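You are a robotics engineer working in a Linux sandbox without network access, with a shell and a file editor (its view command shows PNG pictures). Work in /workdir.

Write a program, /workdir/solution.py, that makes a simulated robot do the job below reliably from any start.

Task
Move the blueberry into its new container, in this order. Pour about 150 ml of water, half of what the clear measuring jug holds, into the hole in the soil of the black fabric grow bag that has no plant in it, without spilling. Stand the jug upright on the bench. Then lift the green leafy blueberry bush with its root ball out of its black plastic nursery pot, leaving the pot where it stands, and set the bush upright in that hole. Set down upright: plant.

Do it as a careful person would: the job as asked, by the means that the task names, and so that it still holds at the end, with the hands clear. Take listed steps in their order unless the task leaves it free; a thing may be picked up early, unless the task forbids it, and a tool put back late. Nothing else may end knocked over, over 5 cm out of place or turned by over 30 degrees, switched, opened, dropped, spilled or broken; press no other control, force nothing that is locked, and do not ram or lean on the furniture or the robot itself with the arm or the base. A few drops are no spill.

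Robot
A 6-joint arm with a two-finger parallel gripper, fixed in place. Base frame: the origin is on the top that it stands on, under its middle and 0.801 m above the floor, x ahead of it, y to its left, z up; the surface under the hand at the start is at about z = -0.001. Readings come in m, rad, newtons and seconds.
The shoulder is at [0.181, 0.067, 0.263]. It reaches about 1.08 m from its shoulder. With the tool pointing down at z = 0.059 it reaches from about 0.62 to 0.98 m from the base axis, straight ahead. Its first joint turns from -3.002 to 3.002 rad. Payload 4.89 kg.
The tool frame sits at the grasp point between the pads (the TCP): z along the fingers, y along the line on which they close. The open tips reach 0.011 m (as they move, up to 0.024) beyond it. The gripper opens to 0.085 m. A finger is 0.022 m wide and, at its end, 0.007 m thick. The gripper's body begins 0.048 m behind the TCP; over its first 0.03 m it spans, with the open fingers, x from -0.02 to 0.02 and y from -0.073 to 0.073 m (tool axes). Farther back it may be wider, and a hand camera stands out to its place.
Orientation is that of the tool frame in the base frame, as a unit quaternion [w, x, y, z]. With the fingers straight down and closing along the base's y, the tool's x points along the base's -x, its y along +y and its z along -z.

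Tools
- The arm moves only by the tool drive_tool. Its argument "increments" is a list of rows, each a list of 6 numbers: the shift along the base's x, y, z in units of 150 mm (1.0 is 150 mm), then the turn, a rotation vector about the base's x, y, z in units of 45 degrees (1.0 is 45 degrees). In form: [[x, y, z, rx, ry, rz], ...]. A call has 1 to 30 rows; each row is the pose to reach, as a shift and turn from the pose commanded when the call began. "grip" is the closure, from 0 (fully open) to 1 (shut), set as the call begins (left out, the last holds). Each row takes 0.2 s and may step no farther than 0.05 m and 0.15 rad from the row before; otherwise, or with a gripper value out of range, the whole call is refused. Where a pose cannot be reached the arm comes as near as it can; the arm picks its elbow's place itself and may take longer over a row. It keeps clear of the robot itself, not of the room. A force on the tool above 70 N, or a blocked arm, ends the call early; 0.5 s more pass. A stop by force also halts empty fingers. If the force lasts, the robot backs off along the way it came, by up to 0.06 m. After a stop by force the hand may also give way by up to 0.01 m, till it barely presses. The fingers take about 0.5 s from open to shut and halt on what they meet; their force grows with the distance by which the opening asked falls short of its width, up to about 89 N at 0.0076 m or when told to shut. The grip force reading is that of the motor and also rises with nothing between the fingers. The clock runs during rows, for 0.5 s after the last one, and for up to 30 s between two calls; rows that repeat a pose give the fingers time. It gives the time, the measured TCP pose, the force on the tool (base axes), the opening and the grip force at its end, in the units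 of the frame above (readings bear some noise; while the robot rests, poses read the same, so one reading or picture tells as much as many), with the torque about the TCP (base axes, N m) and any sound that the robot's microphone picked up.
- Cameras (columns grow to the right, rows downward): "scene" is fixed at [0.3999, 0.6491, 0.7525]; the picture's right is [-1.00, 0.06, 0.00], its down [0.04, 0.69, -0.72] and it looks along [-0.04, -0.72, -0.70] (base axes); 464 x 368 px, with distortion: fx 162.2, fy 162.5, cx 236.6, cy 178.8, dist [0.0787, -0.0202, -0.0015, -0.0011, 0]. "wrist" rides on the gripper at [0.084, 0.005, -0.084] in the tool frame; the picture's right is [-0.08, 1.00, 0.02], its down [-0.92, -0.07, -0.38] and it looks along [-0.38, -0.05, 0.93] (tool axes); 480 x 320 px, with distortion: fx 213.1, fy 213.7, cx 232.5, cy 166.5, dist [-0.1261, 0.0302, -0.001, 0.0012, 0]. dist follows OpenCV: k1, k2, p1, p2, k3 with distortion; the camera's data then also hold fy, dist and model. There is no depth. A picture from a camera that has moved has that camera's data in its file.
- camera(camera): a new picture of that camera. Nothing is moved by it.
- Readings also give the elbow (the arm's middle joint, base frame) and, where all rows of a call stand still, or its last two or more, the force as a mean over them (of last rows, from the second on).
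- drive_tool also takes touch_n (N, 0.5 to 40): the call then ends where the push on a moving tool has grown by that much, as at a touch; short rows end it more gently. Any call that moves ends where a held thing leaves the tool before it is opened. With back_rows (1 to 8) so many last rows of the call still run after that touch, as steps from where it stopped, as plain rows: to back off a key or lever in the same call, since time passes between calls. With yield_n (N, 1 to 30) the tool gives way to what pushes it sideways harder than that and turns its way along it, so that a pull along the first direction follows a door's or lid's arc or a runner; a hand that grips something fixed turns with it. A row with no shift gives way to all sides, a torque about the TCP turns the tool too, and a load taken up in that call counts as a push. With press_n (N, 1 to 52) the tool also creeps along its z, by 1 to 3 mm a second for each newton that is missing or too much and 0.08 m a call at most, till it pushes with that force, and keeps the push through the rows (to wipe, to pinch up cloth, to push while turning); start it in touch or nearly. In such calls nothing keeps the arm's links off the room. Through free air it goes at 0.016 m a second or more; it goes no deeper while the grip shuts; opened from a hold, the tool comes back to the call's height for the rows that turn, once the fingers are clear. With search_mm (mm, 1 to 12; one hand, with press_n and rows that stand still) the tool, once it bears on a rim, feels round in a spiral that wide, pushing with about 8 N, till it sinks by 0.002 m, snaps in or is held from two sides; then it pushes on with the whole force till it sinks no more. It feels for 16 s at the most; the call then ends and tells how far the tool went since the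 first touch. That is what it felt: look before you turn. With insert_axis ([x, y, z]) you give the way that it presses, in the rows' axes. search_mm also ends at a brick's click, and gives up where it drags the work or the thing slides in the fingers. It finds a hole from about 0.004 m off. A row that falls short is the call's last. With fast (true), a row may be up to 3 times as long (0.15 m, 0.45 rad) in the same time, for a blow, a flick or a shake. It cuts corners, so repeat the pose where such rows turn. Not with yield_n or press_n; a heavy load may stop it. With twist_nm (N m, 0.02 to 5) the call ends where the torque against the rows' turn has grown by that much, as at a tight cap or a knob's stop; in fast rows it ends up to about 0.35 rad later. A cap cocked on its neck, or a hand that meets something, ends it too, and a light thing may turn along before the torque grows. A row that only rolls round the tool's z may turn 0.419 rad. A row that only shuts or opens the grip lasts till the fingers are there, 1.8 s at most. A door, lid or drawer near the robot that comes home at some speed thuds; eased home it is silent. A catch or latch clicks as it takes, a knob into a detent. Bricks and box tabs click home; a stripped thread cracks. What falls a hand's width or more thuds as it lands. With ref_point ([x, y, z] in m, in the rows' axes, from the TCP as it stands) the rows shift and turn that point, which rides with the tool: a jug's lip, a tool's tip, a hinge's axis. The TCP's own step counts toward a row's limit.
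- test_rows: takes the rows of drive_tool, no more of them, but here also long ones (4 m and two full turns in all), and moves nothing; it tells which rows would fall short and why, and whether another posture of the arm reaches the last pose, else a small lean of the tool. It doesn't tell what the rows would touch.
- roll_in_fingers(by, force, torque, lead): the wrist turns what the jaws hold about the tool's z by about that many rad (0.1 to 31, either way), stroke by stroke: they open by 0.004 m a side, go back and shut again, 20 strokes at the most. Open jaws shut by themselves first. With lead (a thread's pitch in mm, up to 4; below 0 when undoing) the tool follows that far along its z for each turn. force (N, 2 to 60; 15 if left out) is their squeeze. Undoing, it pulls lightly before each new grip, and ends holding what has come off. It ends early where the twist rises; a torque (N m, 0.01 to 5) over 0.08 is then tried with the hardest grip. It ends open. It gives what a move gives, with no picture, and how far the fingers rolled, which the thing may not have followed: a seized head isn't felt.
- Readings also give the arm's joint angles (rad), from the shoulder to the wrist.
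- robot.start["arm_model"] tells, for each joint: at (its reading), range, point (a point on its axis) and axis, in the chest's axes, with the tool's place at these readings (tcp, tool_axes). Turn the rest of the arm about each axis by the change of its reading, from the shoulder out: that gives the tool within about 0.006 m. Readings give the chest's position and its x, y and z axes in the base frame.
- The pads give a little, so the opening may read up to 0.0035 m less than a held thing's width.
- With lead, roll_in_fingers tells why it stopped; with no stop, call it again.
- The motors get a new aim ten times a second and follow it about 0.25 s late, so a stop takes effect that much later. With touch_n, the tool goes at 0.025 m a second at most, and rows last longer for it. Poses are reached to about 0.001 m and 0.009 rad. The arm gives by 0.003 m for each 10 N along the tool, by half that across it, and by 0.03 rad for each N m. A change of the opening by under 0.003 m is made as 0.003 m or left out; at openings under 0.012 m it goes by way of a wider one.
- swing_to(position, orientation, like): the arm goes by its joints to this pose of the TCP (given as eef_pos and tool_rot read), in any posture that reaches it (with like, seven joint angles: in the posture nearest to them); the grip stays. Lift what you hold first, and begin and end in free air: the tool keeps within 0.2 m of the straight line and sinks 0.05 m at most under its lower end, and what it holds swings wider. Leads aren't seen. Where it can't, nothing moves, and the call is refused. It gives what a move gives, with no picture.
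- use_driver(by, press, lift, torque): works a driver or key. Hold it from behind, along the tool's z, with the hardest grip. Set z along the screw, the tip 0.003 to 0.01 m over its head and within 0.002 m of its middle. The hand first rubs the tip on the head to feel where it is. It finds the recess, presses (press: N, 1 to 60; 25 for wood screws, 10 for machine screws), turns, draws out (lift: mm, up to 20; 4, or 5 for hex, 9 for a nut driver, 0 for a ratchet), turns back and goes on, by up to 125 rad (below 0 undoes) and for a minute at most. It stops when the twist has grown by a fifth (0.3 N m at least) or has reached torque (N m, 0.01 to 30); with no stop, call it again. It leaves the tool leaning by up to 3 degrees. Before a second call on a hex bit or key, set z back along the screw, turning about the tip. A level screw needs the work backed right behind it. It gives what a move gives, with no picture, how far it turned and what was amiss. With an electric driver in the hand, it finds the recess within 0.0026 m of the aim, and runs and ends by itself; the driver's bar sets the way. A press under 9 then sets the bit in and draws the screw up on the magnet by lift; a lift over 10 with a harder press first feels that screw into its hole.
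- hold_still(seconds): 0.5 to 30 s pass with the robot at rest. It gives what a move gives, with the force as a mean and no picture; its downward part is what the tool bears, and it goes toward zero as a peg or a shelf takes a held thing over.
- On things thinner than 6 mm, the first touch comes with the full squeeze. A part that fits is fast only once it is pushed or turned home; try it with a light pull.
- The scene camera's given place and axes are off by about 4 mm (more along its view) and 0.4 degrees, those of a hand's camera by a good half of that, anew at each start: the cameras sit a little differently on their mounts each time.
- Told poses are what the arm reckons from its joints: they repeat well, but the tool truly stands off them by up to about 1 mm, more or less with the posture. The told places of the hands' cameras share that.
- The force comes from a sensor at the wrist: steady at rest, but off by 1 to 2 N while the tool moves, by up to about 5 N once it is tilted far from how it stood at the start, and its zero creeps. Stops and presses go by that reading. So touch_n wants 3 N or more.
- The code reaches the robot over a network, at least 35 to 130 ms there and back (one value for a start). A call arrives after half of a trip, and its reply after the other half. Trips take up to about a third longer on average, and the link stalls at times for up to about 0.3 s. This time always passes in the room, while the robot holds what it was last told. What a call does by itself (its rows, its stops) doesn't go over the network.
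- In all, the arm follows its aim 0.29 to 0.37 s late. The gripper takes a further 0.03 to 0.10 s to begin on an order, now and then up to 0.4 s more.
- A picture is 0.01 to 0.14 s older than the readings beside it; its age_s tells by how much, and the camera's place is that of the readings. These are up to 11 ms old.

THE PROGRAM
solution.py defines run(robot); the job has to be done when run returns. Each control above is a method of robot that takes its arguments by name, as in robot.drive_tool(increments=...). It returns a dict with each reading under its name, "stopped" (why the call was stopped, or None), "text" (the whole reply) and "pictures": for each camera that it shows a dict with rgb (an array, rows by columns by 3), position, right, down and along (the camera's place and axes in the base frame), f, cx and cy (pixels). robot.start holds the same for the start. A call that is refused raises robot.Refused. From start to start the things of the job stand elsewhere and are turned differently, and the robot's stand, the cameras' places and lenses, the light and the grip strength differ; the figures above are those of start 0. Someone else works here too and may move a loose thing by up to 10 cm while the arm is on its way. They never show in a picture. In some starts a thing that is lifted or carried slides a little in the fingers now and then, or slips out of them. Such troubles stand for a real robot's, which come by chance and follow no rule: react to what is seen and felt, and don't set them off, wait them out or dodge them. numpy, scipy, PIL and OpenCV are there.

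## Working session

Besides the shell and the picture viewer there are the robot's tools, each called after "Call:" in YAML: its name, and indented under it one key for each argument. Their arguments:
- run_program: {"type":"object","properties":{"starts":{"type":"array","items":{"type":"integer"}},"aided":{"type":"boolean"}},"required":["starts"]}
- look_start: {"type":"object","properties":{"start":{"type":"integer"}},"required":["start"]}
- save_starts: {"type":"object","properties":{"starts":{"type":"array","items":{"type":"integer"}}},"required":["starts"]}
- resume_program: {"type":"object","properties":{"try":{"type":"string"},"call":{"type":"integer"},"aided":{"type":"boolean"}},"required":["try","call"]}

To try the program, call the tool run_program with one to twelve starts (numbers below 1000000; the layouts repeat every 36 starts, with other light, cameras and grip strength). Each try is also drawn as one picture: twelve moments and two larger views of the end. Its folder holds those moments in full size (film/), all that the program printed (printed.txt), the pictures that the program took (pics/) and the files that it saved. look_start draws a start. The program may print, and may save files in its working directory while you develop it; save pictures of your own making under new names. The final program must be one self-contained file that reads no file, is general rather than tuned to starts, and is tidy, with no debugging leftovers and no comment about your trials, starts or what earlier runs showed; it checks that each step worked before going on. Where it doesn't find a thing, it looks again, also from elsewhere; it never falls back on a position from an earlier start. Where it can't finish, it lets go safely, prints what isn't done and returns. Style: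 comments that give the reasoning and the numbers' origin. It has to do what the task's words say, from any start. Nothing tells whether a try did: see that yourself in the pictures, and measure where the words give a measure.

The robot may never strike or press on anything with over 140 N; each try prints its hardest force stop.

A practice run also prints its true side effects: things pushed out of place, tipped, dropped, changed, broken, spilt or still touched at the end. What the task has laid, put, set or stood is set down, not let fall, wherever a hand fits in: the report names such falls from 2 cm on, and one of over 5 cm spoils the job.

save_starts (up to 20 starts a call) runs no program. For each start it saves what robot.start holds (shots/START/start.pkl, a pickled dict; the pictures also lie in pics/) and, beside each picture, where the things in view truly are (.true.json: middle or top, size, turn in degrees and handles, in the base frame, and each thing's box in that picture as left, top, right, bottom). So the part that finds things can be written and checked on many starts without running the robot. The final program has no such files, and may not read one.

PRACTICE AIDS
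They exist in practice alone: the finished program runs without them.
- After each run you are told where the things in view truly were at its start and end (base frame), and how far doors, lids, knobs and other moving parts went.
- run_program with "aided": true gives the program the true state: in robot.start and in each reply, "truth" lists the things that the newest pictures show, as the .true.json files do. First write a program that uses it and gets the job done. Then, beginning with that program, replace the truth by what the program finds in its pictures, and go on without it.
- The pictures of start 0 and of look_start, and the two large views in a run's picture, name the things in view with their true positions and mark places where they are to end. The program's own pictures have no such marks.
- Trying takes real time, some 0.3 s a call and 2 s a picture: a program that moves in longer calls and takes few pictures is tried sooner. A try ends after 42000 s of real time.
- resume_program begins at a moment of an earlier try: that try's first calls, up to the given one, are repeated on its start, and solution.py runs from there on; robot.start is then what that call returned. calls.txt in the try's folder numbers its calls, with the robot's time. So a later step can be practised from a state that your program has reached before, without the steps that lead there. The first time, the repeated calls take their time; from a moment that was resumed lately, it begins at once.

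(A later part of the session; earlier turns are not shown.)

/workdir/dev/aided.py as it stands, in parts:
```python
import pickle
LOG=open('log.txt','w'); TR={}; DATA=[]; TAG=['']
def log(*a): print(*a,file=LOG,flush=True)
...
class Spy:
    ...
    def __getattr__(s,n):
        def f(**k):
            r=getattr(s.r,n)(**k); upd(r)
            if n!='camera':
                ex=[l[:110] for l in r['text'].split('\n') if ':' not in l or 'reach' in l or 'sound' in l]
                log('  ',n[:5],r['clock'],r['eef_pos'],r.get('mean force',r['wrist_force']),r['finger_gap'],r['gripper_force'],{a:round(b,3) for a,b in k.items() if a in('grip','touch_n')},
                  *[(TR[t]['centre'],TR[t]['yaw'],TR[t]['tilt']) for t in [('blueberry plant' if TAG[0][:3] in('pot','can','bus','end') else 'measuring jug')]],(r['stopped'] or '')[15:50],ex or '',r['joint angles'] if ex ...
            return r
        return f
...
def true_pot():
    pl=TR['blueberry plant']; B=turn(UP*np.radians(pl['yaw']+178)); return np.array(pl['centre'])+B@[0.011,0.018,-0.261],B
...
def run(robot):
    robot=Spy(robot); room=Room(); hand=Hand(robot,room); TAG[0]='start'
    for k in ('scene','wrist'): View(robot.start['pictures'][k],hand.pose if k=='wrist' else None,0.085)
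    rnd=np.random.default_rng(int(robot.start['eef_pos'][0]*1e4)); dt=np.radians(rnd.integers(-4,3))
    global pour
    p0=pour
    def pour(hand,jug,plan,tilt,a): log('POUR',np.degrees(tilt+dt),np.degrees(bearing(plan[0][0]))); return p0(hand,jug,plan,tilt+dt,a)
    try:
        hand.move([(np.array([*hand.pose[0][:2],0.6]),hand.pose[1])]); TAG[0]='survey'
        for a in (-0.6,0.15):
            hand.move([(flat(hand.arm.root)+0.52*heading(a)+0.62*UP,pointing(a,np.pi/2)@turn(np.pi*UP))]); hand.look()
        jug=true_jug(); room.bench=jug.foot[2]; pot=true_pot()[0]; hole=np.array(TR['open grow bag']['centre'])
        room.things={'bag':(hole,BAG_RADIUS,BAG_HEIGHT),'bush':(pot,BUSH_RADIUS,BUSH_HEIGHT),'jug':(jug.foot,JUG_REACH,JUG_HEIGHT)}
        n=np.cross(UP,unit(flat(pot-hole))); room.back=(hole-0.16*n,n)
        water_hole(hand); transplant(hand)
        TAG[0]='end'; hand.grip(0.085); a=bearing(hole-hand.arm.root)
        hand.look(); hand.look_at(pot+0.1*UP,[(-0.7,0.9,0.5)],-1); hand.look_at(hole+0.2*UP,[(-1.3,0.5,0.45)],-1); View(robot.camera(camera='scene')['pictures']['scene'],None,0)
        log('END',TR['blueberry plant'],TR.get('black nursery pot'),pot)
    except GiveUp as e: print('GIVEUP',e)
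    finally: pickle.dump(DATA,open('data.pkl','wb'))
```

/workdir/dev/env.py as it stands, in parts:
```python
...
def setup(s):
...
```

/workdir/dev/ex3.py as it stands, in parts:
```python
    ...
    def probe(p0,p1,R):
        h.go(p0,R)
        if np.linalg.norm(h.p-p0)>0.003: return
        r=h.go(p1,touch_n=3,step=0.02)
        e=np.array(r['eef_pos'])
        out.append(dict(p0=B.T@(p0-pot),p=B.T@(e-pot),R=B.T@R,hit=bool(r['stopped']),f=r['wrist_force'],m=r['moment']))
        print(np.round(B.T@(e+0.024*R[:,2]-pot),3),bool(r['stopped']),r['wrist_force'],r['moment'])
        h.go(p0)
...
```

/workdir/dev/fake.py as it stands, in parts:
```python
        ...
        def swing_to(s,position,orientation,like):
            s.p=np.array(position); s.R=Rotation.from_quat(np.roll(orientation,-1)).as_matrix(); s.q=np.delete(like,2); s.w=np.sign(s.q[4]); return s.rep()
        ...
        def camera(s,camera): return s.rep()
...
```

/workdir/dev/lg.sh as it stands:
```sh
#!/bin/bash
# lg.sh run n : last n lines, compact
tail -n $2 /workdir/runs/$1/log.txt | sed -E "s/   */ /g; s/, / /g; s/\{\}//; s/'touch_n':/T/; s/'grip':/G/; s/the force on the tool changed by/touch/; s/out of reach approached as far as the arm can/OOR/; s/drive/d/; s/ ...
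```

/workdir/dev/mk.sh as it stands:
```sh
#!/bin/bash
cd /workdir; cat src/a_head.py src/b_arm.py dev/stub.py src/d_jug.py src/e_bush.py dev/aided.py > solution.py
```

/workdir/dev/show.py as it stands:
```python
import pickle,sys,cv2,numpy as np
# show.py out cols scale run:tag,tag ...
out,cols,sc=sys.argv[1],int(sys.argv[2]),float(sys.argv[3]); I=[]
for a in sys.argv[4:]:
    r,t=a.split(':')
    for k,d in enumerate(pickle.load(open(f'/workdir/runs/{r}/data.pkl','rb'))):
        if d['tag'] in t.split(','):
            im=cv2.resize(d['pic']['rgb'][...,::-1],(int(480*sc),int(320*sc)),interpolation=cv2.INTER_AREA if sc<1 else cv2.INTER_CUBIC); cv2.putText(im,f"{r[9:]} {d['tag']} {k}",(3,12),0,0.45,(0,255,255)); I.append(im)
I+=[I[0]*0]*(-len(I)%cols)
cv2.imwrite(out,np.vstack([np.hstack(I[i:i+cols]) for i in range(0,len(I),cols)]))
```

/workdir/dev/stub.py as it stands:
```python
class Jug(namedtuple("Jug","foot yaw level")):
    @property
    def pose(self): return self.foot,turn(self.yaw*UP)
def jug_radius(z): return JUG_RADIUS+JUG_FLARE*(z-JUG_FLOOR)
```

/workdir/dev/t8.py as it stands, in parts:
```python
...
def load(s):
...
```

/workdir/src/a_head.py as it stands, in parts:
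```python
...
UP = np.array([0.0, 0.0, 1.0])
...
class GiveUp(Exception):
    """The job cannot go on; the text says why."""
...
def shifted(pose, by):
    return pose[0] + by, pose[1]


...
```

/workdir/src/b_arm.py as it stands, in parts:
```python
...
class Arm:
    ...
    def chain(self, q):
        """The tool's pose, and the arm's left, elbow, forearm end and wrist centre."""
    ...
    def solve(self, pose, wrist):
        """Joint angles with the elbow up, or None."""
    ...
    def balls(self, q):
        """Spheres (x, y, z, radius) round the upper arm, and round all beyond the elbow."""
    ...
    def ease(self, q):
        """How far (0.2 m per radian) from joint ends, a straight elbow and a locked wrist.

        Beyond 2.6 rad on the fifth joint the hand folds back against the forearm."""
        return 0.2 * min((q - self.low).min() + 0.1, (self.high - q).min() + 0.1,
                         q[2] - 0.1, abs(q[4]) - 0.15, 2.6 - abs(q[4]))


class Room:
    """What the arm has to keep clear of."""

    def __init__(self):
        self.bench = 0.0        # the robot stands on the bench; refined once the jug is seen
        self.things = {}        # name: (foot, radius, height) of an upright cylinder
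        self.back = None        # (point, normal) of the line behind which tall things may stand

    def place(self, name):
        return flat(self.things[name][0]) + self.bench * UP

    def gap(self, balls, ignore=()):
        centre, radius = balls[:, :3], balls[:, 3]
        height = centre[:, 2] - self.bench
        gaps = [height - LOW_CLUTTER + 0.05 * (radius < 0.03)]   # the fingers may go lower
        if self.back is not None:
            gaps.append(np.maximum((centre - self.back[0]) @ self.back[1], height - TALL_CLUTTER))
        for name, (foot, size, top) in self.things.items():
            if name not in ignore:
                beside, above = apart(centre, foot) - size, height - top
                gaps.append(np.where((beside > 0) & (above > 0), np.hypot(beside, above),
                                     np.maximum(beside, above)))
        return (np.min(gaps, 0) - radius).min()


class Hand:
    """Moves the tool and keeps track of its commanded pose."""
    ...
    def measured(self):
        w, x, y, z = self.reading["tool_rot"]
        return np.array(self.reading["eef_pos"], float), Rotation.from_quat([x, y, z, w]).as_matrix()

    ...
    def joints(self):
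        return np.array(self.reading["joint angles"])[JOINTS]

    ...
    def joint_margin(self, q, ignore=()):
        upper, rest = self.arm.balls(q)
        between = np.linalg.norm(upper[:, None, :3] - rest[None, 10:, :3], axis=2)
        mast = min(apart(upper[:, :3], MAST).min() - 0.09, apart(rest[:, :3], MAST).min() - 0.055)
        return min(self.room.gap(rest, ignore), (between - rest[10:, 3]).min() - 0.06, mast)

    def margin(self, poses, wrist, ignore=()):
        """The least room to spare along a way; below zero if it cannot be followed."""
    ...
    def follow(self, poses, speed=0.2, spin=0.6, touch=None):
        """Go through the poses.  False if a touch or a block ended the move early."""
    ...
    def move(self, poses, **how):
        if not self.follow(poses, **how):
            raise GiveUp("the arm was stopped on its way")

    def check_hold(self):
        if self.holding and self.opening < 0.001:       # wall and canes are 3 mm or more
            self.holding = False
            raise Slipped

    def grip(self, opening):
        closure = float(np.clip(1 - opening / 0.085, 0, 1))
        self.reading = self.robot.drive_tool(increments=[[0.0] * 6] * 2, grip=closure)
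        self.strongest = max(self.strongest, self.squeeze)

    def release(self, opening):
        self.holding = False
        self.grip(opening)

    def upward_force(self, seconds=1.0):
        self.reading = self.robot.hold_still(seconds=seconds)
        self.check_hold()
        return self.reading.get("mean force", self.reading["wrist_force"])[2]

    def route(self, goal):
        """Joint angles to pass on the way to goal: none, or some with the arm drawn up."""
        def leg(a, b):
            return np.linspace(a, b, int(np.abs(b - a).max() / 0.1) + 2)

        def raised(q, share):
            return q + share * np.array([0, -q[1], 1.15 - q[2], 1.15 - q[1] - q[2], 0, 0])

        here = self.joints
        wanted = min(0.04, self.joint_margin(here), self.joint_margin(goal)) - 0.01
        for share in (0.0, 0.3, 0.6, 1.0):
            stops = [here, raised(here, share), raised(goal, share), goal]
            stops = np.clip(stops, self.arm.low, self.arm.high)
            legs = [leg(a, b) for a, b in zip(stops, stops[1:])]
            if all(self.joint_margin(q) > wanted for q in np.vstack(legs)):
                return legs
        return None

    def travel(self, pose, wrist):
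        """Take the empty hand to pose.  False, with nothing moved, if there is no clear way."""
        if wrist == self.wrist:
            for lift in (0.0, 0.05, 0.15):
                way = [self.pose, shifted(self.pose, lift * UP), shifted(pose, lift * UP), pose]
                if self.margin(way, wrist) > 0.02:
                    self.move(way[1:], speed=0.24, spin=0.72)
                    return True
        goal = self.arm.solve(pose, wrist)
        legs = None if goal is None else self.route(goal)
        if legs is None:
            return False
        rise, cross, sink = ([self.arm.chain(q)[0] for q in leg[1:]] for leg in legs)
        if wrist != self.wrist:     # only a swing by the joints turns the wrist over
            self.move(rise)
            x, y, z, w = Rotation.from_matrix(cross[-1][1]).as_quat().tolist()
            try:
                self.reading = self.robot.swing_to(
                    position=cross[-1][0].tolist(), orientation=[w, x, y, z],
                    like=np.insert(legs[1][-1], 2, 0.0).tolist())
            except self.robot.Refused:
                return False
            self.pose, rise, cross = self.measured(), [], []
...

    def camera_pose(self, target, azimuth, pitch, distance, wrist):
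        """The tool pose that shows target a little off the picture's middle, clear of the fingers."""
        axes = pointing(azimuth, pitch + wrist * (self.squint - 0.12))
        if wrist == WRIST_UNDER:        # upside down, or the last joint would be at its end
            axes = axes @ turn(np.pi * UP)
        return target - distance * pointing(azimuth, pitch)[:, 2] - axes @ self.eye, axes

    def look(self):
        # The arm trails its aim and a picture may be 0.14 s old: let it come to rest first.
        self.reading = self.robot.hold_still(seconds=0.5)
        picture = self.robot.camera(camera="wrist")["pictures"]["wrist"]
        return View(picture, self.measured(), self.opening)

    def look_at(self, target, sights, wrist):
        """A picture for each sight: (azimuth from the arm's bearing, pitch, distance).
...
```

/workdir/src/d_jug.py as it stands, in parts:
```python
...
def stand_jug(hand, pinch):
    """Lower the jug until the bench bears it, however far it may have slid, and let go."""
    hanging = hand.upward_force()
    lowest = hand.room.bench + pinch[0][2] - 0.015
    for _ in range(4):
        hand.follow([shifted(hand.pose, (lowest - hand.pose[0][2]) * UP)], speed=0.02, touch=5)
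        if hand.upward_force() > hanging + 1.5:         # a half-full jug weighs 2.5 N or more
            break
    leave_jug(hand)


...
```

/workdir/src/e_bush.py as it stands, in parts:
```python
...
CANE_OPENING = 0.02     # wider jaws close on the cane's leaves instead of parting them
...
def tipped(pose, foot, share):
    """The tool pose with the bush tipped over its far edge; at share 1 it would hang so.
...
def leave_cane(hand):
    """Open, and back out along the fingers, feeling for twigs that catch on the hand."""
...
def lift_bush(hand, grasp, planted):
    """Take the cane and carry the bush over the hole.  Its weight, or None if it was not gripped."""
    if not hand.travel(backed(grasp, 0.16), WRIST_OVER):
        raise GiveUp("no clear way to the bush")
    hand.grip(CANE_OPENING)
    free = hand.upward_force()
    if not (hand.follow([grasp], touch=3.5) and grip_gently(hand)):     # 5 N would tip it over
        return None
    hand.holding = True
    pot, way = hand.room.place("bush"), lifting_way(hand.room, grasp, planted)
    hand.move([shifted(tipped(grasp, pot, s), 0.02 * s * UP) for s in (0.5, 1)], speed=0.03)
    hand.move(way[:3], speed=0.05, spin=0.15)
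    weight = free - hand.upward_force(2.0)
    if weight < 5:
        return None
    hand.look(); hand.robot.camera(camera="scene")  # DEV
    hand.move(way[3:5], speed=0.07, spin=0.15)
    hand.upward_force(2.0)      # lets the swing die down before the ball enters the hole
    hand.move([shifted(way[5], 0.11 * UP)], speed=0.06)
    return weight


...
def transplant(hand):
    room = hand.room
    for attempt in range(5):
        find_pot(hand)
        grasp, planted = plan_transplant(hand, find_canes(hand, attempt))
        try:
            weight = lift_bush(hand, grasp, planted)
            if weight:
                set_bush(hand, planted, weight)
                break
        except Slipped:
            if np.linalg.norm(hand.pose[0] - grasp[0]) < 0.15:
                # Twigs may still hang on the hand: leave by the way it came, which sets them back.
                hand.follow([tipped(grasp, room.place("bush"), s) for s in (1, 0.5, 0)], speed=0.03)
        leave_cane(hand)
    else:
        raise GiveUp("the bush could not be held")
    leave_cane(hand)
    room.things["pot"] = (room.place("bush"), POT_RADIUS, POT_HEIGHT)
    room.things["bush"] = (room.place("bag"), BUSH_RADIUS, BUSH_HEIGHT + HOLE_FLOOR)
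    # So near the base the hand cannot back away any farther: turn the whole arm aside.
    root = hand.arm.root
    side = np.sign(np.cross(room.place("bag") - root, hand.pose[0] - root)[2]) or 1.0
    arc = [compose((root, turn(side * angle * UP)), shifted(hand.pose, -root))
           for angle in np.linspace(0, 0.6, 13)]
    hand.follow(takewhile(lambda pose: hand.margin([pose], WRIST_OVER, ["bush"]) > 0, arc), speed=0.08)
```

```bash
cd /workdir && grep -n " 17[3-9]\.. s" runs/019_start42/calls.txt; cat > dev/ex15.py <<'E'
def run(robot):
    robot=Spy(robot); room=Room(); hand=Hand.__new__(Hand); TAG[0]='bush'
    hand.robot,hand.room,hand.reading,hand.holding,hand.strongest=robot,room,robot.start,False,0; hand.pose=hand.measured()
    hand.look(); pot,B=true_pot(); grasp=hand.pose
    for s in np.linspace(0.1,1,10):
        hand.follow([shifted(tipped(grasp,pot,s),0.02*s*UP)],speed=0.03); hand.look()
    pickle.dump(DATA,open('data.pkl','wb'))
E
cat src/a_head.py src/b_arm.py dev/stub.py src/d_jug.py src/e_bush.py dev/aided.py dev/ex15.py > solution.py
```

```text
104:104 173.3 s drive_tool
105:105 174.8 s drive_tool
106:106 175.9 s drive_tool
107:107 178.8 s drive_tool
```

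Call:
resume_program:
  try: "019_start42"
  call: 106
  aided: true

```text
start 42: the program ran to its end; ended at 201 s after 33 calls; force stops 0; side effects: blueberry~s5~leaf is still touched; blueberry is still touched; blueberry~s8~leaf is still touched; picture: runs/020_start42/film.png
truly, at the start (base frame, m): measuring jug middle [0.92, 0.146, 0.066], turned -73.0 degrees; open grow bag middle [0.436, -0.252, 0.071], turned -175.0 degrees; potting bench top [0.213, -0.357, -0.006], turned -175.0 degrees; blueberry plant middle [0.78, -0.398, 0.254], turned -175.0 degrees; planting hole top [0.435, -0.252, 0.034], turned -175.0 degrees; grow bag rim middle [0.435, -0.253, 0.187]; bottle cap middle [0.287, -0.681, 0.315], turned -174.0 degrees
truly, at the end (base frame, m): measuring jug middle [0.923, 0.145, 0.066], turned -82.0 degrees; open grow bag middle [0.436, -0.252, 0.071], turned -175.0 degrees; potting bench top [0.213, -0.357, -0.006], turned -175.0 degrees; blueberry plant middle [0.799, -0.404, 0.26], turned -176.0 degrees; black nursery pot middle [0.792, -0.382, 0.093], turned -126.0 degrees
```

```bash
cd /workdir && dev/lg.sh 020_start42 30 150 | grep "^ h"; python dev/show.py dev/a.png 4 0.8 020_start42:bush
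```

```text
 h 177.0 [0.7341 -0.3678 0.3954] [-2.56 -1.1 5.5] 0.0036 48.9  ([0.776 -0.399 0.254] -176.0 0) 
 h 179.2 [0.7406 -0.3695 0.3971] [-3.54 -1.24 -3.48] 0.0032 48.3  ([0.78 -0.4 0.255] -176.0 1) 
 h 181.4 [0.7478 -0.3721 0.4] [-1.55 -2.02 -12.49] 0.0032 48.5  ([0.785 -0.402 0.257] -175.0 2) 
 h 183.8 [0.7549 -0.3733 0.4063] [-1.99 -1.85 -17.4] 0.0032 48.2  ([0.784 -0.402 0.261] -177.0 5) 
 h 188.1 [0.7619 -0.3747 0.4081] [-2.17 -2.32 5.76] 0.0008 0.0  ([0.77 -0.397 0.254] -177.0 0) 
 h 190.3 [0.7683 -0.3761 0.4113] [-4.08 -1.38 0.82] 0.0008 0.0  ([0.773 -0.398 0.254] -176.0 1) 
 h 192.5 [0.7754 -0.3781 0.4145] [-4.67 -1.71 0.16] 0.0008 0.1  ([0.778 -0.399 0.256] -176.0 2) 
 h 194.7 [0.783 -0.3796 0.4186] [-4.52 -1.21 -0.21] 0.0008 0.0  ([0.783 -0.4 0.257] -176.0 3) 
 h 196.8 [0.7899 -0.3813 0.4223] [-4.98 -1.44 -0.8] 0.0008 0.5  ([0.789 -0.401 0.258] -176.0 4) 
 h 199.1 [0.7965 -0.3829 0.4253] [-4.88 -1.67 -0.17] 0.0008 0.2  ([0.794 -0.402 0.259] -176.0 4) 
 h 201.2 [0.8036 -0.3846 0.4277] [-4.55 -1.98 -2.57] 0.0008 0.0  ([0.799 -0.404 0.26] -176.0 5) 
```

View /workdir/dev/a.png

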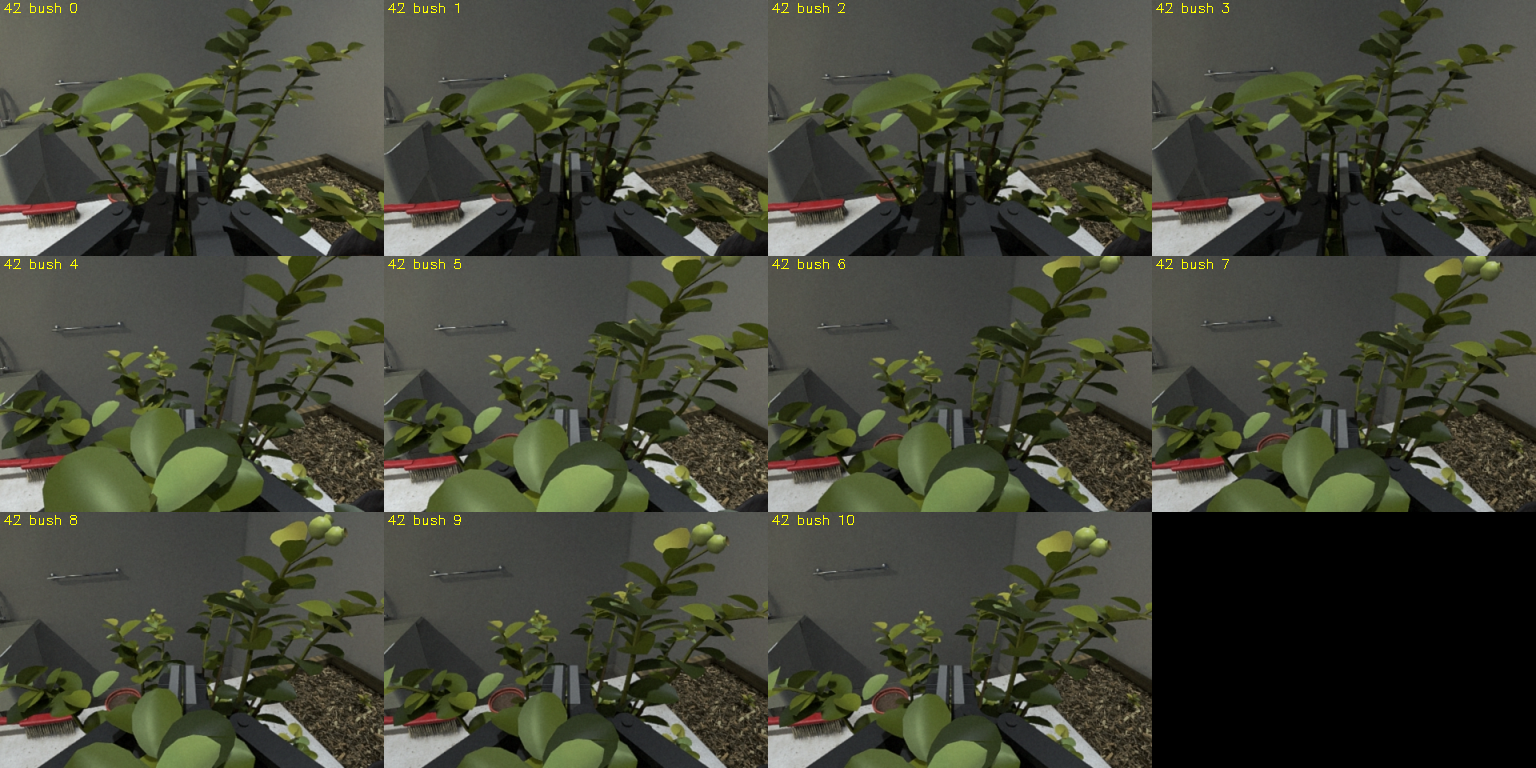

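```bash
cd /workdir && for s in 37 42 44; do grep -B1 "leant" runs/019_start$s/log.txt | cut -c1-250; done; for s in 37 38 40 41 42 43 44 45 46 47 48 49; do echo "$s $(grep POUR runs/019_start$s/log.txt) n5=$(grep -c "'touch_n': 5" runs/019_start$s/log.txt)"; done; n=$(grep -n POUR runs/019_start41/log.txt | cut -d: -f1); sed -n "$((n-2)),$((n+26))p" runs/019_start41/log.txt | cut -c1-140
```

```text
   drive 128.3 [0.8452, -0.2881, 0.2667] [0.3, 0.0, 1.8] 0.0851 0.1 {} ([0.712, -0.503, 0.255], 180.0, 0)   
   swing 134.6 [0.6414, -0.2827, 0.3884] [3.5, -1.3, -0.2] 0.0851 0.0 {} ([0.713, -0.506, 0.255], -168.0, 0)  ['the forearm leant on something, up to 9 N'] [-0.394, 0.304, 0.0, 1.798, 0.635, -2.358, -0.073]
   drive 130.7 [0.8816, -0.1641, 0.2573] [0.3, 2.6, -1.2] 0.0848 0.1 {} ([0.78, -0.398, 0.254], -175.0, 0)   
   swing 133.2 [0.7804, -0.0804, 0.226] [0.7, 3.1, -2.2] 0.0848 0.0 {} ([0.777, -0.402, 0.25], -174.0, 1) cked (forearm on something outside) ['the forearm leant on something, up to 80 N'] [-0.365, 0.915, 0.0, 0.761, 1.18, 1.372, 1.393]
   drive 138.1 [0.6839, -0.1866, 0.3853] [-0.5, -0.3, 3.4] 0.0848 0.1 {} ([0.776, -0.399, 0.254], -175.0, 0)  ['the forearm leant on something, up to 9 N'] [-0.274, 0.665, 0.0, 1.92, 4.264, 2.213, 3.004]
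   drive 177.1 [0.8517, -0.1856, 0.2458] [-1.0, -2.3, -0.2] 0.0853 0.2 {} ([0.737, -0.416, 0.251], -178.0, 0)   
   swing 180.5 [0.8232, -0.0231, 0.3654] [0.6, 0.0, 0.1] 0.0853 0.1 {} ([0.738, -0.425, 0.251], -168.0, 0) cked; the commanded pose is now the ['the forearm leant on something, up to 39 N'] [-0.527, 0.672, 0.0, 1.183, 1.164, 0.307, 1.059]
   drive 184.7 [0.6455, -0.2098, 0.4013] [-0.3, -4.6, -1.3] 0.0853 0.0 {} ([0.732, -0.416, 0.251], -160.0, 0)  ['the wrist leant on something, up to 5 N'] [-0.29, 0.695, 0.0, 1.887, 4.43, 2.337, 2.948]
37 POUR 67.79479873574057 -65.0 n5=1
38 POUR 67.79479873574057 -65.0 n5=4
40 POUR 65.79479873574057 -89.99999999999999 n5=4
41 POUR 69.79479873574057 65.0 n5=4
42 POUR 66.79479873574057 -65.0 n5=1
43 POUR 68.79479873574057 -65.0 n5=4
44 POUR 68.79479873574057 -89.99999999999999 n5=4
45 POUR 70.79479873574059 -65.0 n5=4
46 POUR 67.79479873574057 -65.0 n5=1
47 POUR 69.79479873574057 -65.0 n5=4
48 POUR 70.79479873574059 65.0 n5=4
49 POUR 65.79479873574057 65.0 n5=1
   drive 40.6 [0.7276, 0.0562, 0.1078] [0.2, 0.0, 1.0] 0.0399 0.1 {'touch_n': 4.0} ([0.774, 0.077, 0.066], 128.0, 0)   
   drive 42.1 [0.7277, 0.0562, 0.1079] [0.14, -0.52, 0.59] 0.0049 66.1 {'grip': 1.0} ([0.773, 0.08, 0.067], 132.0, 1)   
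POUR 69.79479873574057 65.0
   drive 43.8 [0.727, 0.0562, 0.1582] [-0.5, -0.2, -3.8] 0.0049 66.4 {} ([0.772, 0.08, 0.117], 132.0, 1)   
   drive 44.7 [0.727, 0.0563, 0.158] [-0.41, -0.09, -3.77] 0.0049 65.9 {} ([0.772, 0.08, 0.116], 132.0, 1)   
   hold_ 45.9 [0.727, 0.0563, 0.158] [-0.41, -0.12, -3.69] 0.0049 65.9 {} ([0.772, 0.08, 0.116], 132.0, 1)   
   drive 50.7 [0.5791, -0.0818, 0.3995] [0.2, 1.0, -4.7] 0.0032 64.3 {} ([0.571, -0.033, 0.352], -151.0, 1)   
   drive 55.4 [0.4858, -0.3125, 0.3993] [-0.3, 0.2, -4.0] 0.0032 64.6 {} ([0.436, -0.316, 0.35], -66.0, 1)   
   drive 56.8 [0.4813, -0.3193, 0.3989] [0.6, -0.2, -4.0] 0.0032 64.9 {} ([0.432, -0.327, 0.35], -61.0, 1)   
   drive 61.6 [0.479, -0.3126, 0.4004] [-1.9, -1.2, -4.8] 0.0032 64.9 {} ([0.441, -0.353, 0.357], -58.0, 41)   
   drive 63.3 [0.4756, -0.3035, 0.3896] [-1.9, -1.6, -4.1] 0.0032 64.8 {} ([0.44, -0.351, 0.352], -56.0, 52)   
   drive 68.0 [0.471, -0.2893, 0.3737] [-2.4, -2.1, -3.9] 0.0032 64.5 {} ([0.438, -0.344, 0.344], -51.0, 64)   
   drive 70.3 [0.4684, -0.2824, 0.3674] [-2.5, -1.9, -3.2] 0.0032 64.2 {} ([0.437, -0.34, 0.342], -46.0, 70)   
   hold_ 74.9 [0.4685, -0.2824, 0.3674] [-2.65, -1.99, -2.79] 0.0032 64.3 {} ([0.437, -0.34, 0.342], -46.0, 70)   
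   drive 79.8 [0.4817, -0.3201, 0.4071] [-1.1, -1.1, -2.5] 0.0032 64.0 {} ([0.441, -0.353, 0.353], -60.0, 27)   
   drive 83.1 [0.4816, -0.3189, 0.3992] [0.0, -0.8, -2.6] 0.0032 63.9 {} ([0.431, -0.326, 0.344], -61.0, 2)   
   drive 87.8 [0.5356, -0.1203, 0.3989] [-0.3, 0.1, -2.2] 0.0032 64.6 {} ([0.514, -0.075, 0.343], -133.0, 2)   
   drive 92.7 [0.719, 0.0432, 0.1631] [-1.0, -0.7, -1.1] 0.0032 64.1 {} ([0.763, 0.068, 0.108], 141.0, 2)   
   drive 94.0 [0.727, 0.0566, 0.1577] [-0.4, -0.2, -1.8] 0.0032 64.1 {} ([0.772, 0.078, 0.102], 137.0, 2)   
   drive 94.9 [0.727, 0.0564, 0.1578] [-0.66, -0.09, -1.8] 0.0032 64.0 {} ([0.772, 0.078, 0.102], 137.0, 2)   
   hold_ 96.5 [0.727, 0.0565, 0.1578] [-0.69, -0.03, -1.84] 0.0032 64.1 {} ([0.772, 0.078, 0.102], 137.0, 2)   
   drive 99.5 [0.7275, 0.0567, 0.1222] [-0.5, -0.2, -2.0] 0.0032 64.3 {'touch_n': 5.0} ([0.773, 0.078, 0.067], 137.0, 2) 12: the force on th
   hold_ 101.1 [0.7275, 0.0566, 0.1224] [-0.43, -0.08, -1.78] 0.0032 64.3 {} ([0.773, 0.078, 0.067], 137.0, 2)   
   drive 102.2 [0.7275, 0.0563, 0.1222] [-0.1, -0.5, -1.7] 0.0032 63.9 {'touch_n': 5.0} ([0.773, 0.078, 0.067], 137.0, 2) 2: the force on th
   hold_ 103.8 [0.7276, 0.0563, 0.1223] [-0.06, -0.36, -1.96] 0.0032 63.5 {} ([0.773, 0.078, 0.067], 137.0, 2)   
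   drive 105.0 [0.7274, 0.0561, 0.1224] [-0.3, -0.6, -1.9] 0.0032 63.9 {'touch_n': 5.0} ([0.773, 0.078, 0.067], 137.0, 2) 3: the force on th
   hold_ 106.6 [0.7273, 0.0567, 0.1223] [-0.61, -0.91, -1.31] 0.0032 64.2 {} ([0.773, 0.079, 0.067], 137.0, 2)   
   drive 107.7 [0.7271, 0.0565, 0.1222] [-0.5, -0.2, -2.0] 0.0032 64.0 {'touch_n': 5.0} ([0.773, 0.078, 0.067], 137.0, 2) 2: the force on th
   hold_ 109.4 [0.7273, 0.0564, 0.1224] [-0.41, -0.2, -2.38] 0.0032 63.8 {} ([0.773, 0.078, 0.067], 137.0, 2)   
```

```bash
cd /workdir && cat > dev/t9.py <<'E'
exec(open('/workdir/dev/env.py').read())
import re
hand,T=setup(0)
def dd(q):
    up,rest=hand.arm.balls(np.array(q)); be=np.linalg.norm(rest[:8,None,:3]-rest[None,14:,:3],axis=2)-rest[14:,3]; return be.min(0)
for q in ([-0.099,0.754,1.058,2.766,-2.433,2.145],[0.03,1.07,0.812,3.183,-2.44,2.775],[0.651,0.574,1.168,2.85,-2.365,1.99],[-0.276,0.183,1.942,0.653,-2.398,-0.073],[0.695,-0.322,2.09,0.016,-2.587,0.154]): print(dd(q))
O=pickle.load(open('/workdir/runs/018_start0/probe.pkl','rb'))
print(np.sort([dd(q).min() for _,q,t in O if t.startswith('every')])[:10])
E
python dev/t9.py
```

```text
[0.088 0.085 0.09  0.134 0.12  0.095]
[0.07  0.059 0.05  0.082 0.142 0.039]
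[0.089 0.084 0.088 0.126 0.112 0.102]
[0.09  0.094 0.109 0.172 0.077 0.14 ]
[0.079 0.079 0.09  0.152 0.036 0.134]
[0.007 0.008 0.008 0.008 0.01  0.01  0.01  0.01  0.01  0.011]
```

```bash
cd /workdir && cat >> dev/t9.py <<'E'
Q=np.array([[*q,t.startswith('every'),'body' in t] for _,q,t in O]); Q=Q[(Q[:,0]<0.5)|(Q[:,1]>0)]
print('---')
for lo in np.arange(-1.2,4.8,0.5):
    m=(Q[:,3]>lo)&(Q[:,3]<=lo+0.5)
    if m.any(): print('%.1f'%lo,m.sum(),'good',np.sort(-Q[m&(Q[:,6]==1),4])[-2:],'body',np.sort(-Q[m&(Q[:,7]==1),4])[:4])
E
python dev/t9.py | sed -n '/---/,$p'
```

```text
---
-1.2 175 good [2.748 2.75 ] body [0.234 0.529]
-0.7 224 good [2.738 2.744] body []
-0.2 118 good [2.7   2.728] body []
0.3 27 good [2.712 2.721] body []
3.8 6 good [] body [2.737]
4.3 37 good [] body [0.56  0.59  0.616 0.693]
```

```bash
cd /workdir && python - <<'E'
s=open('src/b_arm.py').read()
a=s.index("        Beyond 2.6 rad on"); b=s.index("class Room")
s=s[:a]+'''        The fifth joint folds the hand back against the arm, sooner with the wrist turned inwards."""
        folded = 2.6 if np.cos(q[3]) > 0 else 2.4
        return 0.2 * min((q - self.low).min() + 0.1, (self.high - q).min() + 0.1,
                         q[2] - 0.1, abs(q[4]) - 0.15, folded - abs(q[4]))


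'''+s[b:]
s=s.replace('''        if self.holding and self.opening < 0.001:       # wall and canes are 3 mm or more''','''        if self.holding and (self.opening < 0.001 or self.squeeze < 3):     # wall and canes are 3 mm thick''')
a=s.index("    def route("); b=s.index("    def camera_pose")
s=s[:a]+'''    def route(self, goal):
        """Joint angles, closely spaced, of a clear way to goal with the arm drawn up; or None."""
        def raised(q, share):
            return q + share * np.array([0, -q[1], 1.15 - q[2], 1.15 - q[1] - q[2], 0, 0])

        here = self.joints
        wanted = min(0.04, self.joint_margin(here), self.joint_margin(goal)) - 0.01
        turning_over = here[4] * goal[4] < 0        # best done high above everything
        for share in (1.0, 0.7, 0.4) if turning_over else (0.0, 0.3, 0.6, 1.0):
            stops = [here, raised(here, share), raised(goal, share), goal]
            stops[1:3] = np.clip(stops[1:3], self.arm.low + 0.05, self.arm.high - 0.05)
            way = np.vstack([np.linspace(a, b, int(np.abs(b - a).max() / 0.1) + 2)[1:]
                             for a, b in zip(stops, stops[1:])])
            if all(self.joint_margin(q) > wanted for q in way):
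                return way
        return None

    def turn_wrist_over(self, q):
        """Rows cannot pass the straight wrist, so swing across it by the joints, as briefly as may be."""
        position, axes = self.arm.chain(q)[0]
        x, y, z, w = Rotation.from_matrix(axes).as_quat().tolist()
        self.reading = self.robot.swing_to(position=position.tolist(), orientation=[w, x, y, z],
                                           like=np.insert(q, 2, 0.0).tolist())
        self.pose = self.measured()
        if self.joints[4] * q[4] < 0:
            raise GiveUp("the wrist could not be turned over")

    def travel(self, pose, wrist):
        """Take the empty hand to pose.  False, with nothing moved, if there is no clear way."""
        for lift in (0.0, 0.05, 0.15) if wrist == self.wrist else ():
            way = [self.pose, shifted(self.pose, lift * UP), shifted(pose, lift * UP), pose]
            if self.margin(way, wrist) > 0.02:
                self.move(way[1:], speed=0.24, spin=0.72)
                return True
        goal = self.arm.solve(pose, wrist)
        way = None if goal is None else self.route(goal)
        if way is None:
            return False
        if wrist != self.wrist:
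            before, way = way[way[:, 4] * wrist < -0.22], way[way[:, 4] * wrist > 0.22]
            self.move([self.arm.chain(q)[0] for q in before], speed=0.24, spin=0.72)
            self.turn_wrist_over(way[0])
        self.move([self.arm.chain(q)[0] for q in way[:-1]] + [pose], speed=0.24, spin=0.72)
        return True

'''+s[b:]
s=s.replace('''    def release(self, opening):
        self.holding = False
        self.grip(opening)''','''    def release(self, opening):
        self.holding = False
        self.grip(max(opening, self.opening + 0.015 * (self.squeeze > 3)))''')
open('src/b_arm.py','w').write(s)

s=open('src/d_jug.py').read()
s=s.replace('''speed=0.02, touch=5)
''','''speed=0.02, touch=5)
        hand.follow([shifted(hand.pose, -0.0015 * UP)])     # a stop by touch leaves it barely resting
''')
open('src/d_jug.py','w').write(s)

s=open('src/e_bush.py').read()
s=s.replace('''    hand.look(); hand.robot.camera(camera="scene")  # DEV
''','''    # From here on the weight tells the hold: a cane that leaves the pads still hangs by its twigs.
    hand.holding = False
''')
s=s.replace('''    hand.upward_force(2.0)      # lets the swing die down before the ball enters the hole
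''','''    if free - hand.upward_force(2.0) < 0.5 * weight:        # the pause also lets the swing die down
        raise Slipped
''')
s=s.replace('''which sets them back.
''','''which sets them back.
                hand.follow([tipped(grasp, room.place("bush"), 1)], speed=0.03)
                hand.release(CANE_OPENING)
''').replace("for s in (1, 0.5, 0)], speed=0.03)","for s in (0.5, 0)], speed=0.03)").replace("grasp[0]) < 0.15:","grasp[0]) < 0.27:")
open('src/e_bush.py','w').write(s)
s=open('dev/aided.py').read()
s=s.replace("r['joint angles'] if ex else '')","r['joint angles'] if ex else '')\n                CALLS.append(dict(n=n,k=k,tag=TAG[0],truth=dict(TR),r={a:b for a,b in r.items() if a not in ('pictures','truth')}))")
s=s.replace("DATA=[];","DATA=[]; CALLS=[];").replace("finally: pickle.dump(DATA,open('data.pkl','wb'))","finally: pickle.dump(DATA,open('data.pkl','wb')); pickle.dump(CALLS,open('calls.pkl','wb'))")
open('dev/aided.py','w').write(s)
E
dev/mk.sh; python dev/fake.py $(seq 0 35) | awk '{printf "%s; ",$0}' | sed 's/start2 survey2 //g; s/above1 held1 //g; s/jug4 jug24 bag1 pot3 cane7 end4/ok/g'
```

```text
0 202 1.3 ok; 1 193 1.3 jug4 jug24 bag1 pot3 cane7 end3; 2 193 1.2 jug4 jug24 bag1 pot3 cane7 end3; GIVEUP the jug could not be held and poured; 3 385 2.4 jug42 above10; 4 193 1.3 jug4 jug24 bag1 pot3 cane7 end3; 5 207 1.6 ok; 6 197 1.2 jug4 jug24 bag1 pot3 cane7 end3; 7 193 1.2 jug4 jug24 bag1 pot3 cane7 end3; GIVEUP the jug could not be held and poured; 8 414 4.2 jug33 above10; 9 207 1.4 ok; 10 193 1.2 jug4 jug24 bag1 pot3 cane7 end2; 11 196 1.2 jug4 jug24 bag1 pot3 cane7 end3; 12 198 1.2 jug4 jug24 bag1 pot3 cane7 end3; 13 196 1.3 jug4 jug24 bag1 pot3 cane7 end3; 14 203 1.4 ok; 15 204 1.2 jug4 jug24 bag1 pot3 cane7 end3; 16 205 1.3 ok; 17 208 1.3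 ok; 18 207 1.2 ok; 19 196 1.2 jug4 jug24 bag1 pot3 cane7 end3; 20 197 1.3 jug4 jug24 bag1 pot3 cane7 end3; 21 196 1.4 jug4 jug24 bag1 pot3 cane7 end3; 22 212 1.5 jug4 jug24 bag1 pot3 cane7 end3; 23 198 1.3 jug4 jug24 bag1 pot3 cane7 end3; 24 194 1.3 jug4 jug24 bag1 pot3 cane7 end3; 25 195 1.3 jug4 jug24 bag1 pot3 cane7 end3; 26 216 1.4 ok; 27 205 1.3 ok; 28 207 1.3 ok; 29 207 1.4 ok; 30 201 1.3 jug4 jug24 bag1 pot3 cane7 end3; 31 200 1.3 ok; 32 209 1.7 jug3 jug24 bag1 pot3 cane7 end4; 33 205 1.6 jug3 jug23 bag1 pot3 cane7 end4; GIVEUP the jug could not be held and poured; 34 390 2.5 jug44 above10; 35 203 1.3 jug4 jug24 bag1 pot3 cane7 end3; 
```

```bash
cd /workdir && python - <<'E'
s=open('dev/aided.py').read()
s=s.replace("; hand.look_at(pot+0.1*UP,[(-0.7,0.9,0.5)],-1); hand.look_at(hole+0.2*UP,[(-1.3,0.5,0.45)],-1)","")
s=s.replace("    global pour\n","    global pour,leave_cane\n    l0=leave_cane\n    def leave_cane(hand): l0(hand); hand.look()\n")
open('dev/aided.py','w').write(s)
E
dev/mk.sh; python dev/fake.py 0
```

```text
0 188 1.3 start2 survey2 jug4 above1 held1 jug24 bag1 pot3 cane7 bush1 end2
```

Call:
run_program:
  starts: [42,50,51,52,53,54,55,56,57,58,59,60]
  aided: true

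```text
start 42: the program ran to its end; ended at 253 s after 141 calls; force stops 0; side effects: none; picture: runs/021_start42/film.png
truly, at the start (base frame, m): measuring jug middle [0.92, 0.146, 0.066], turned -73.0 degrees; open grow bag middle [0.436, -0.252, 0.071], turned -175.0 degrees; potting bench top [0.213, -0.357, -0.006], turned -175.0 degrees; blueberry plant middle [0.78, -0.398, 0.254], turned -175.0 degrees; planting hole top [0.435, -0.252, 0.034], turned -175.0 degrees; grow bag rim middle [0.435, -0.253, 0.187]; bottle cap middle [0.287, -0.681, 0.315], turned -174.0 degrees
truly, at the end (base frame, m): measuring jug middle [0.922, 0.144, 0.066], turned -82.0 degrees; open grow bag middle [0.435, -0.251, 0.071], turned -174.0 degrees; blueberry plant middle [0.406, -0.253, 0.294], turned 134.0 degrees; grow bag rim middle [0.434, -0.252, 0.187]

start 50: the program ran to its end; ended at 249 s after 138 calls; force stops 0; side effects: none; picture: runs/021_start50/film.png
truly, at the start (base frame, m): measuring jug middle [0.714, -0.199, 0.067], turned 158.0 degrees; open grow bag middle [0.348, -0.294, 0.071], turned 175.0 degrees; potting bench top [0.11, -0.36, -0.006], turned 175.0 degrees; blueberry plant middle [0.663, -0.495, 0.254], turned 175.0 degrees; planting hole top [0.348, -0.294, 0.034], turned 175.0 degrees; bottle cap middle [0.137, -0.768, 0.315], turned 141.0 degrees; grow bag rim middle [0.347, -0.294, 0.187]; sack top middle [-0.163, -0.582, 0.326]; pouch top middle [-0.011, -0.409, 0.121]
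truly, at the end (base frame, m): measuring jug middle [0.712, -0.199, 0.067], turned 155.0 degrees; open grow bag middle [0.347, -0.293, 0.071], turned 176.0 degrees; blueberry plant middle [0.316, -0.282, 0.294], turned 125.0 degrees; grow bag rim middle [0.346, -0.293, 0.187]

start 51: the program ran to its end; ended at 271 s after 145 calls; force stops 0; side effects: none; picture: runs/021_start51/film.png
truly, at the start (base frame, m): measuring jug middle [0.856, -0.064, 0.066], turned 16.0 degrees; open grow bag middle [0.413, -0.317, 0.07], turned 175.0 degrees; blueberry plant middle [0.726, -0.52, 0.254], turned 175.0 degrees; planting hole top [0.413, -0.317, 0.034], turned 175.0 degrees; grow bag rim middle [0.412, -0.317, 0.186]
truly, at the end (base frame, m): measuring jug middle [0.858, -0.063, 0.066], turned 12.0 degrees; open grow bag middle [0.413, -0.32, 0.07], turned 174.0 degrees; potting bench top [0.175, -0.381, -0.007], turned 175.0 degrees; blueberry plant middle [0.385, -0.318, 0.294], turned 125.0 degrees; grow bag rim middle [0.412, -0.319, 0.186]

start 52: the program ran to its end; ended at 282 s after 148 calls; force stops 0; side effects: none; picture: runs/021_start52/film.png
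truly, at the start (base frame, m): measuring jug middle [0.807, 0.031, 0.069], turned -177.0 degrees; open grow bag middle [0.36, -0.243, 0.074], turned -176.0 degrees; potting bench top [0.134, -0.344, -0.003], turned -176.0 degrees; blueberry plant middle [0.701, -0.395, 0.257], turned -176.0 degrees; grow bag rim middle [0.359, -0.243, 0.19]
truly, at the end (base frame, m): measuring jug middle [0.805, 0.031, 0.069], turned -179.0 degrees; open grow bag middle [0.36, -0.243, 0.074], turned -176.0 degrees; potting bench top [0.134, -0.344, -0.003], turned -176.0 degrees; blueberry plant middle [0.334, -0.246, 0.297], turned 128.0 degrees; grow bag rim middle [0.358, -0.243, 0.19]

start 53: the program ran to its end; ended at 264 s after 145 calls; force stops 0; side effects: none; picture: runs/021_start53/film.png
truly, at the start (base frame, m): measuring jug middle [0.794, 0.017, 0.068], turned -20.0 degrees; open grow bag middle [0.414, -0.193, 0.072], turned -174.0 degrees; potting bench top [0.192, -0.301, -0.005], turned -174.0 degrees; blueberry plant middle [0.759, -0.334, 0.256], turned -174.0 degrees; planting hole top [0.413, -0.192, 0.036], turned -174.0 degrees; bottle cap middle [0.261, -0.626, 0.316], turned 179.0 degrees; bottle cap middle [0.132, -0.701, 0.316], turned 154.0 degrees; grow bag rim middle [0.414, -0.192, 0.189]; full water bottle middle [0.261, -0.626, 0.158], turned 179.0 degrees; sack top middle [-0.038, -0.569, 0.327]; pouch top middle [0.081, -0.371, 0.122]
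truly, at the end (base frame, m): measuring jug middle [0.796, 0.015, 0.068], turned -15.0 degrees; open grow bag middle [0.415, -0.197, 0.072], turned -172.0 degrees; blueberry plant middle [0.393, -0.206, 0.296], turned 141.0 degrees; grow bag rim middle [0.414, -0.196, 0.188]

start 54: the program ran to its end; ended at 254 s after 141 calls; force stops 0; side effects: none; picture: runs/021_start54/film.png
truly, at the start (base frame, m): measuring jug middle [0.857, 0.015, 0.066], turned 120.0 degrees; open grow bag middle [0.377, -0.28, 0.07], turned 177.0 degrees; blueberry plant middle [0.697, -0.472, 0.253], turned 177.0 degrees; planting hole top [0.377, -0.28, 0.034], turned 177.0 degrees; grow bag rim middle [0.376, -0.28, 0.186]
truly, at the end (base frame, m): measuring jug middle [0.855, 0.016, 0.066], turned 116.0 degrees; open grow bag middle [0.376, -0.279, 0.07], turned 178.0 degrees; blueberry plant middle [0.349, -0.276, 0.293], turned 124.0 degrees; grow bag rim middle [0.376, -0.279, 0.186]

start 55: the program ran to its end; ended at 253 s after 141 calls; force stops 0; side effects: none; picture: runs/021_start55/film.png
truly, at the start (base frame, m): measuring jug middle [0.676, -0.142, 0.072], turned 91.0 degrees; open grow bag middle [0.338, -0.326, 0.077], turned 175.0 degrees; potting bench top [0.1, -0.388, 0.0], turned 175.0 degrees; blueberry plant middle [0.65, -0.53, 0.26], turned 175.0 degrees; planting hole top [0.338, -0.325, 0.04], turned 175.0 degrees; grow bag rim middle [0.337, -0.326, 0.193]
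truly, at the end (base frame, m): measuring jug middle [0.675, -0.14, 0.072], turned 87.0 degrees; open grow bag middle [0.336, -0.323, 0.077], turned 176.0 degrees; potting bench top [0.1, -0.388, 0.0], turned 175.0 degrees; blueberry plant middle [0.31, -0.321, 0.3], turned 118.0 degrees; grow bag rim middle [0.335, -0.323, 0.193]

start 56: the program ran to its end; ended at 252 s after 139 calls; force stops 0; side effects: none; picture: runs/021_start56/film.png
truly, at the start (base frame, m): measuring jug middle [0.924, -0.004, 0.066], turned -52.0 degrees; open grow bag middle [0.421, -0.236, 0.071], turned -175.0 degrees; potting bench top [0.199, -0.342, -0.006], turned -175.0 degrees; blueberry plant middle [0.766, -0.38, 0.254], turned -175.0 degrees; planting hole top [0.421, -0.236, 0.034], turned -175.0 degrees
truly, at the end (base frame, m): measuring jug middle [0.928, -0.006, 0.066], turned -60.0 degrees; open grow bag middle [0.421, -0.24, 0.071], turned -176.0 degrees; blueberry plant middle [0.393, -0.238, 0.294], turned 133.0 degrees; grow bag rim middle [0.421, -0.24, 0.187]

start 57: the program ran to its end; ended at 248 s after 141 calls; force stops 0; side effects: none; picture: runs/021_start57/film.png
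truly, at the start (base frame, m): measuring jug middle [0.874, -0.072, 0.072], turned -93.0 degrees; open grow bag middle [0.365, -0.321, 0.076], turned 175.0 degrees; potting bench top [0.127, -0.387, -0.001], turned 175.0 degrees; blueberry plant middle [0.68, -0.521, 0.26], turned 175.0 degrees
truly, at the end (base frame, m): measuring jug middle [0.874, -0.076, 0.072], turned -102.0 degrees; open grow bag middle [0.365, -0.32, 0.076], turned 176.0 degrees; potting bench top [0.127, -0.387, -0.001], turned 175.0 degrees; blueberry plant middle [0.336, -0.321, 0.299], turned 125.0 degrees; grow bag rim middle [0.364, -0.32, 0.192]

start 58: the program ran to its end; ended at 267 s after 144 calls; force stops 0; side effects: none; picture: runs/021_start58/film.png
truly, at the start (base frame, m): measuring jug middle [0.7, -0.152, 0.072], turned -16.0 degrees; open grow bag middle [0.346, -0.294, 0.076], turned 176.0 degrees; blueberry plant middle [0.662, -0.492, 0.259], turned 176.0 degrees; planting hole top [0.346, -0.293, 0.04], turned 176.0 degrees; grow bag rim middle [0.345, -0.294, 0.192]; planted grow bag middle [0.447, -0.7, 0.163], turned 176.0 degrees; full water bottle middle [0.133, -0.719, 0.162], turned 127.0 degrees
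truly, at the end (base frame, m): measuring jug middle [0.703, -0.154, 0.072], turned -26.0 degrees; open grow bag middle [0.347, -0.295, 0.076], turned 175.0 degrees; blueberry plant middle [0.317, -0.293, 0.299], turned 125.0 degrees; grow bag rim middle [0.346, -0.295, 0.192]

start 59: the program ran to its end; ended at 256 s after 140 calls; force stops 0; side effects: none; picture: runs/021_start59/film.png
truly, at the start (base frame, m): measuring jug middle [0.935, 0.075, 0.064], turned 112.0 degrees; open grow bag middle [0.42, -0.268, 0.069], turned 179.0 degrees; potting bench top [0.187, -0.348, -0.008], turned 179.0 degrees; blueberry plant middle [0.746, -0.45, 0.252], turned 179.0 degrees; planting hole top [0.42, -0.268, 0.032], turned 179.0 degrees; grow bag rim middle [0.419, -0.268, 0.185]
truly, at the end (base frame, m): measuring jug middle [0.935, 0.078, 0.064], turned 116.0 degrees; open grow bag middle [0.421, -0.271, 0.069], turned 178.0 degrees; blueberry plant middle [0.394, -0.272, 0.292], turned 131.0 degrees; grow bag rim middle [0.42, -0.271, 0.185]

start 60: the program ran to its end; ended at 435 s after 245 calls; force stops 0; side effects: none; picture: runs/021_start60/film.png
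truly, at the start (base frame, m): measuring jug middle [0.728, 0.006, 0.066], turned -52.0 degrees; open grow bag middle [0.429, -0.273, 0.071], turned -175.0 degrees; potting bench top [0.205, -0.376, -0.006], turned -175.0 degrees; blueberry plant middle [0.772, -0.421, 0.254], turned -175.0 degrees; planting hole top [0.429, -0.273, 0.034], turned -175.0 degrees; grow bag rim middle [0.428, -0.273, 0.187]; pouch top middle [0.093, -0.444, 0.121]
truly, at the end (base frame, m): measuring jug middle [0.728, 0.005, 0.066], turned -44.0 degrees; open grow bag middle [0.428, -0.272, 0.071], turned -175.0 degrees; potting bench top [0.205, -0.376, -0.006], turned -175.0 degrees; blueberry plant middle [0.402, -0.276, 0.294], turned 132.0 degrees; grow bag rim middle [0.428, -0.272, 0.187]
```

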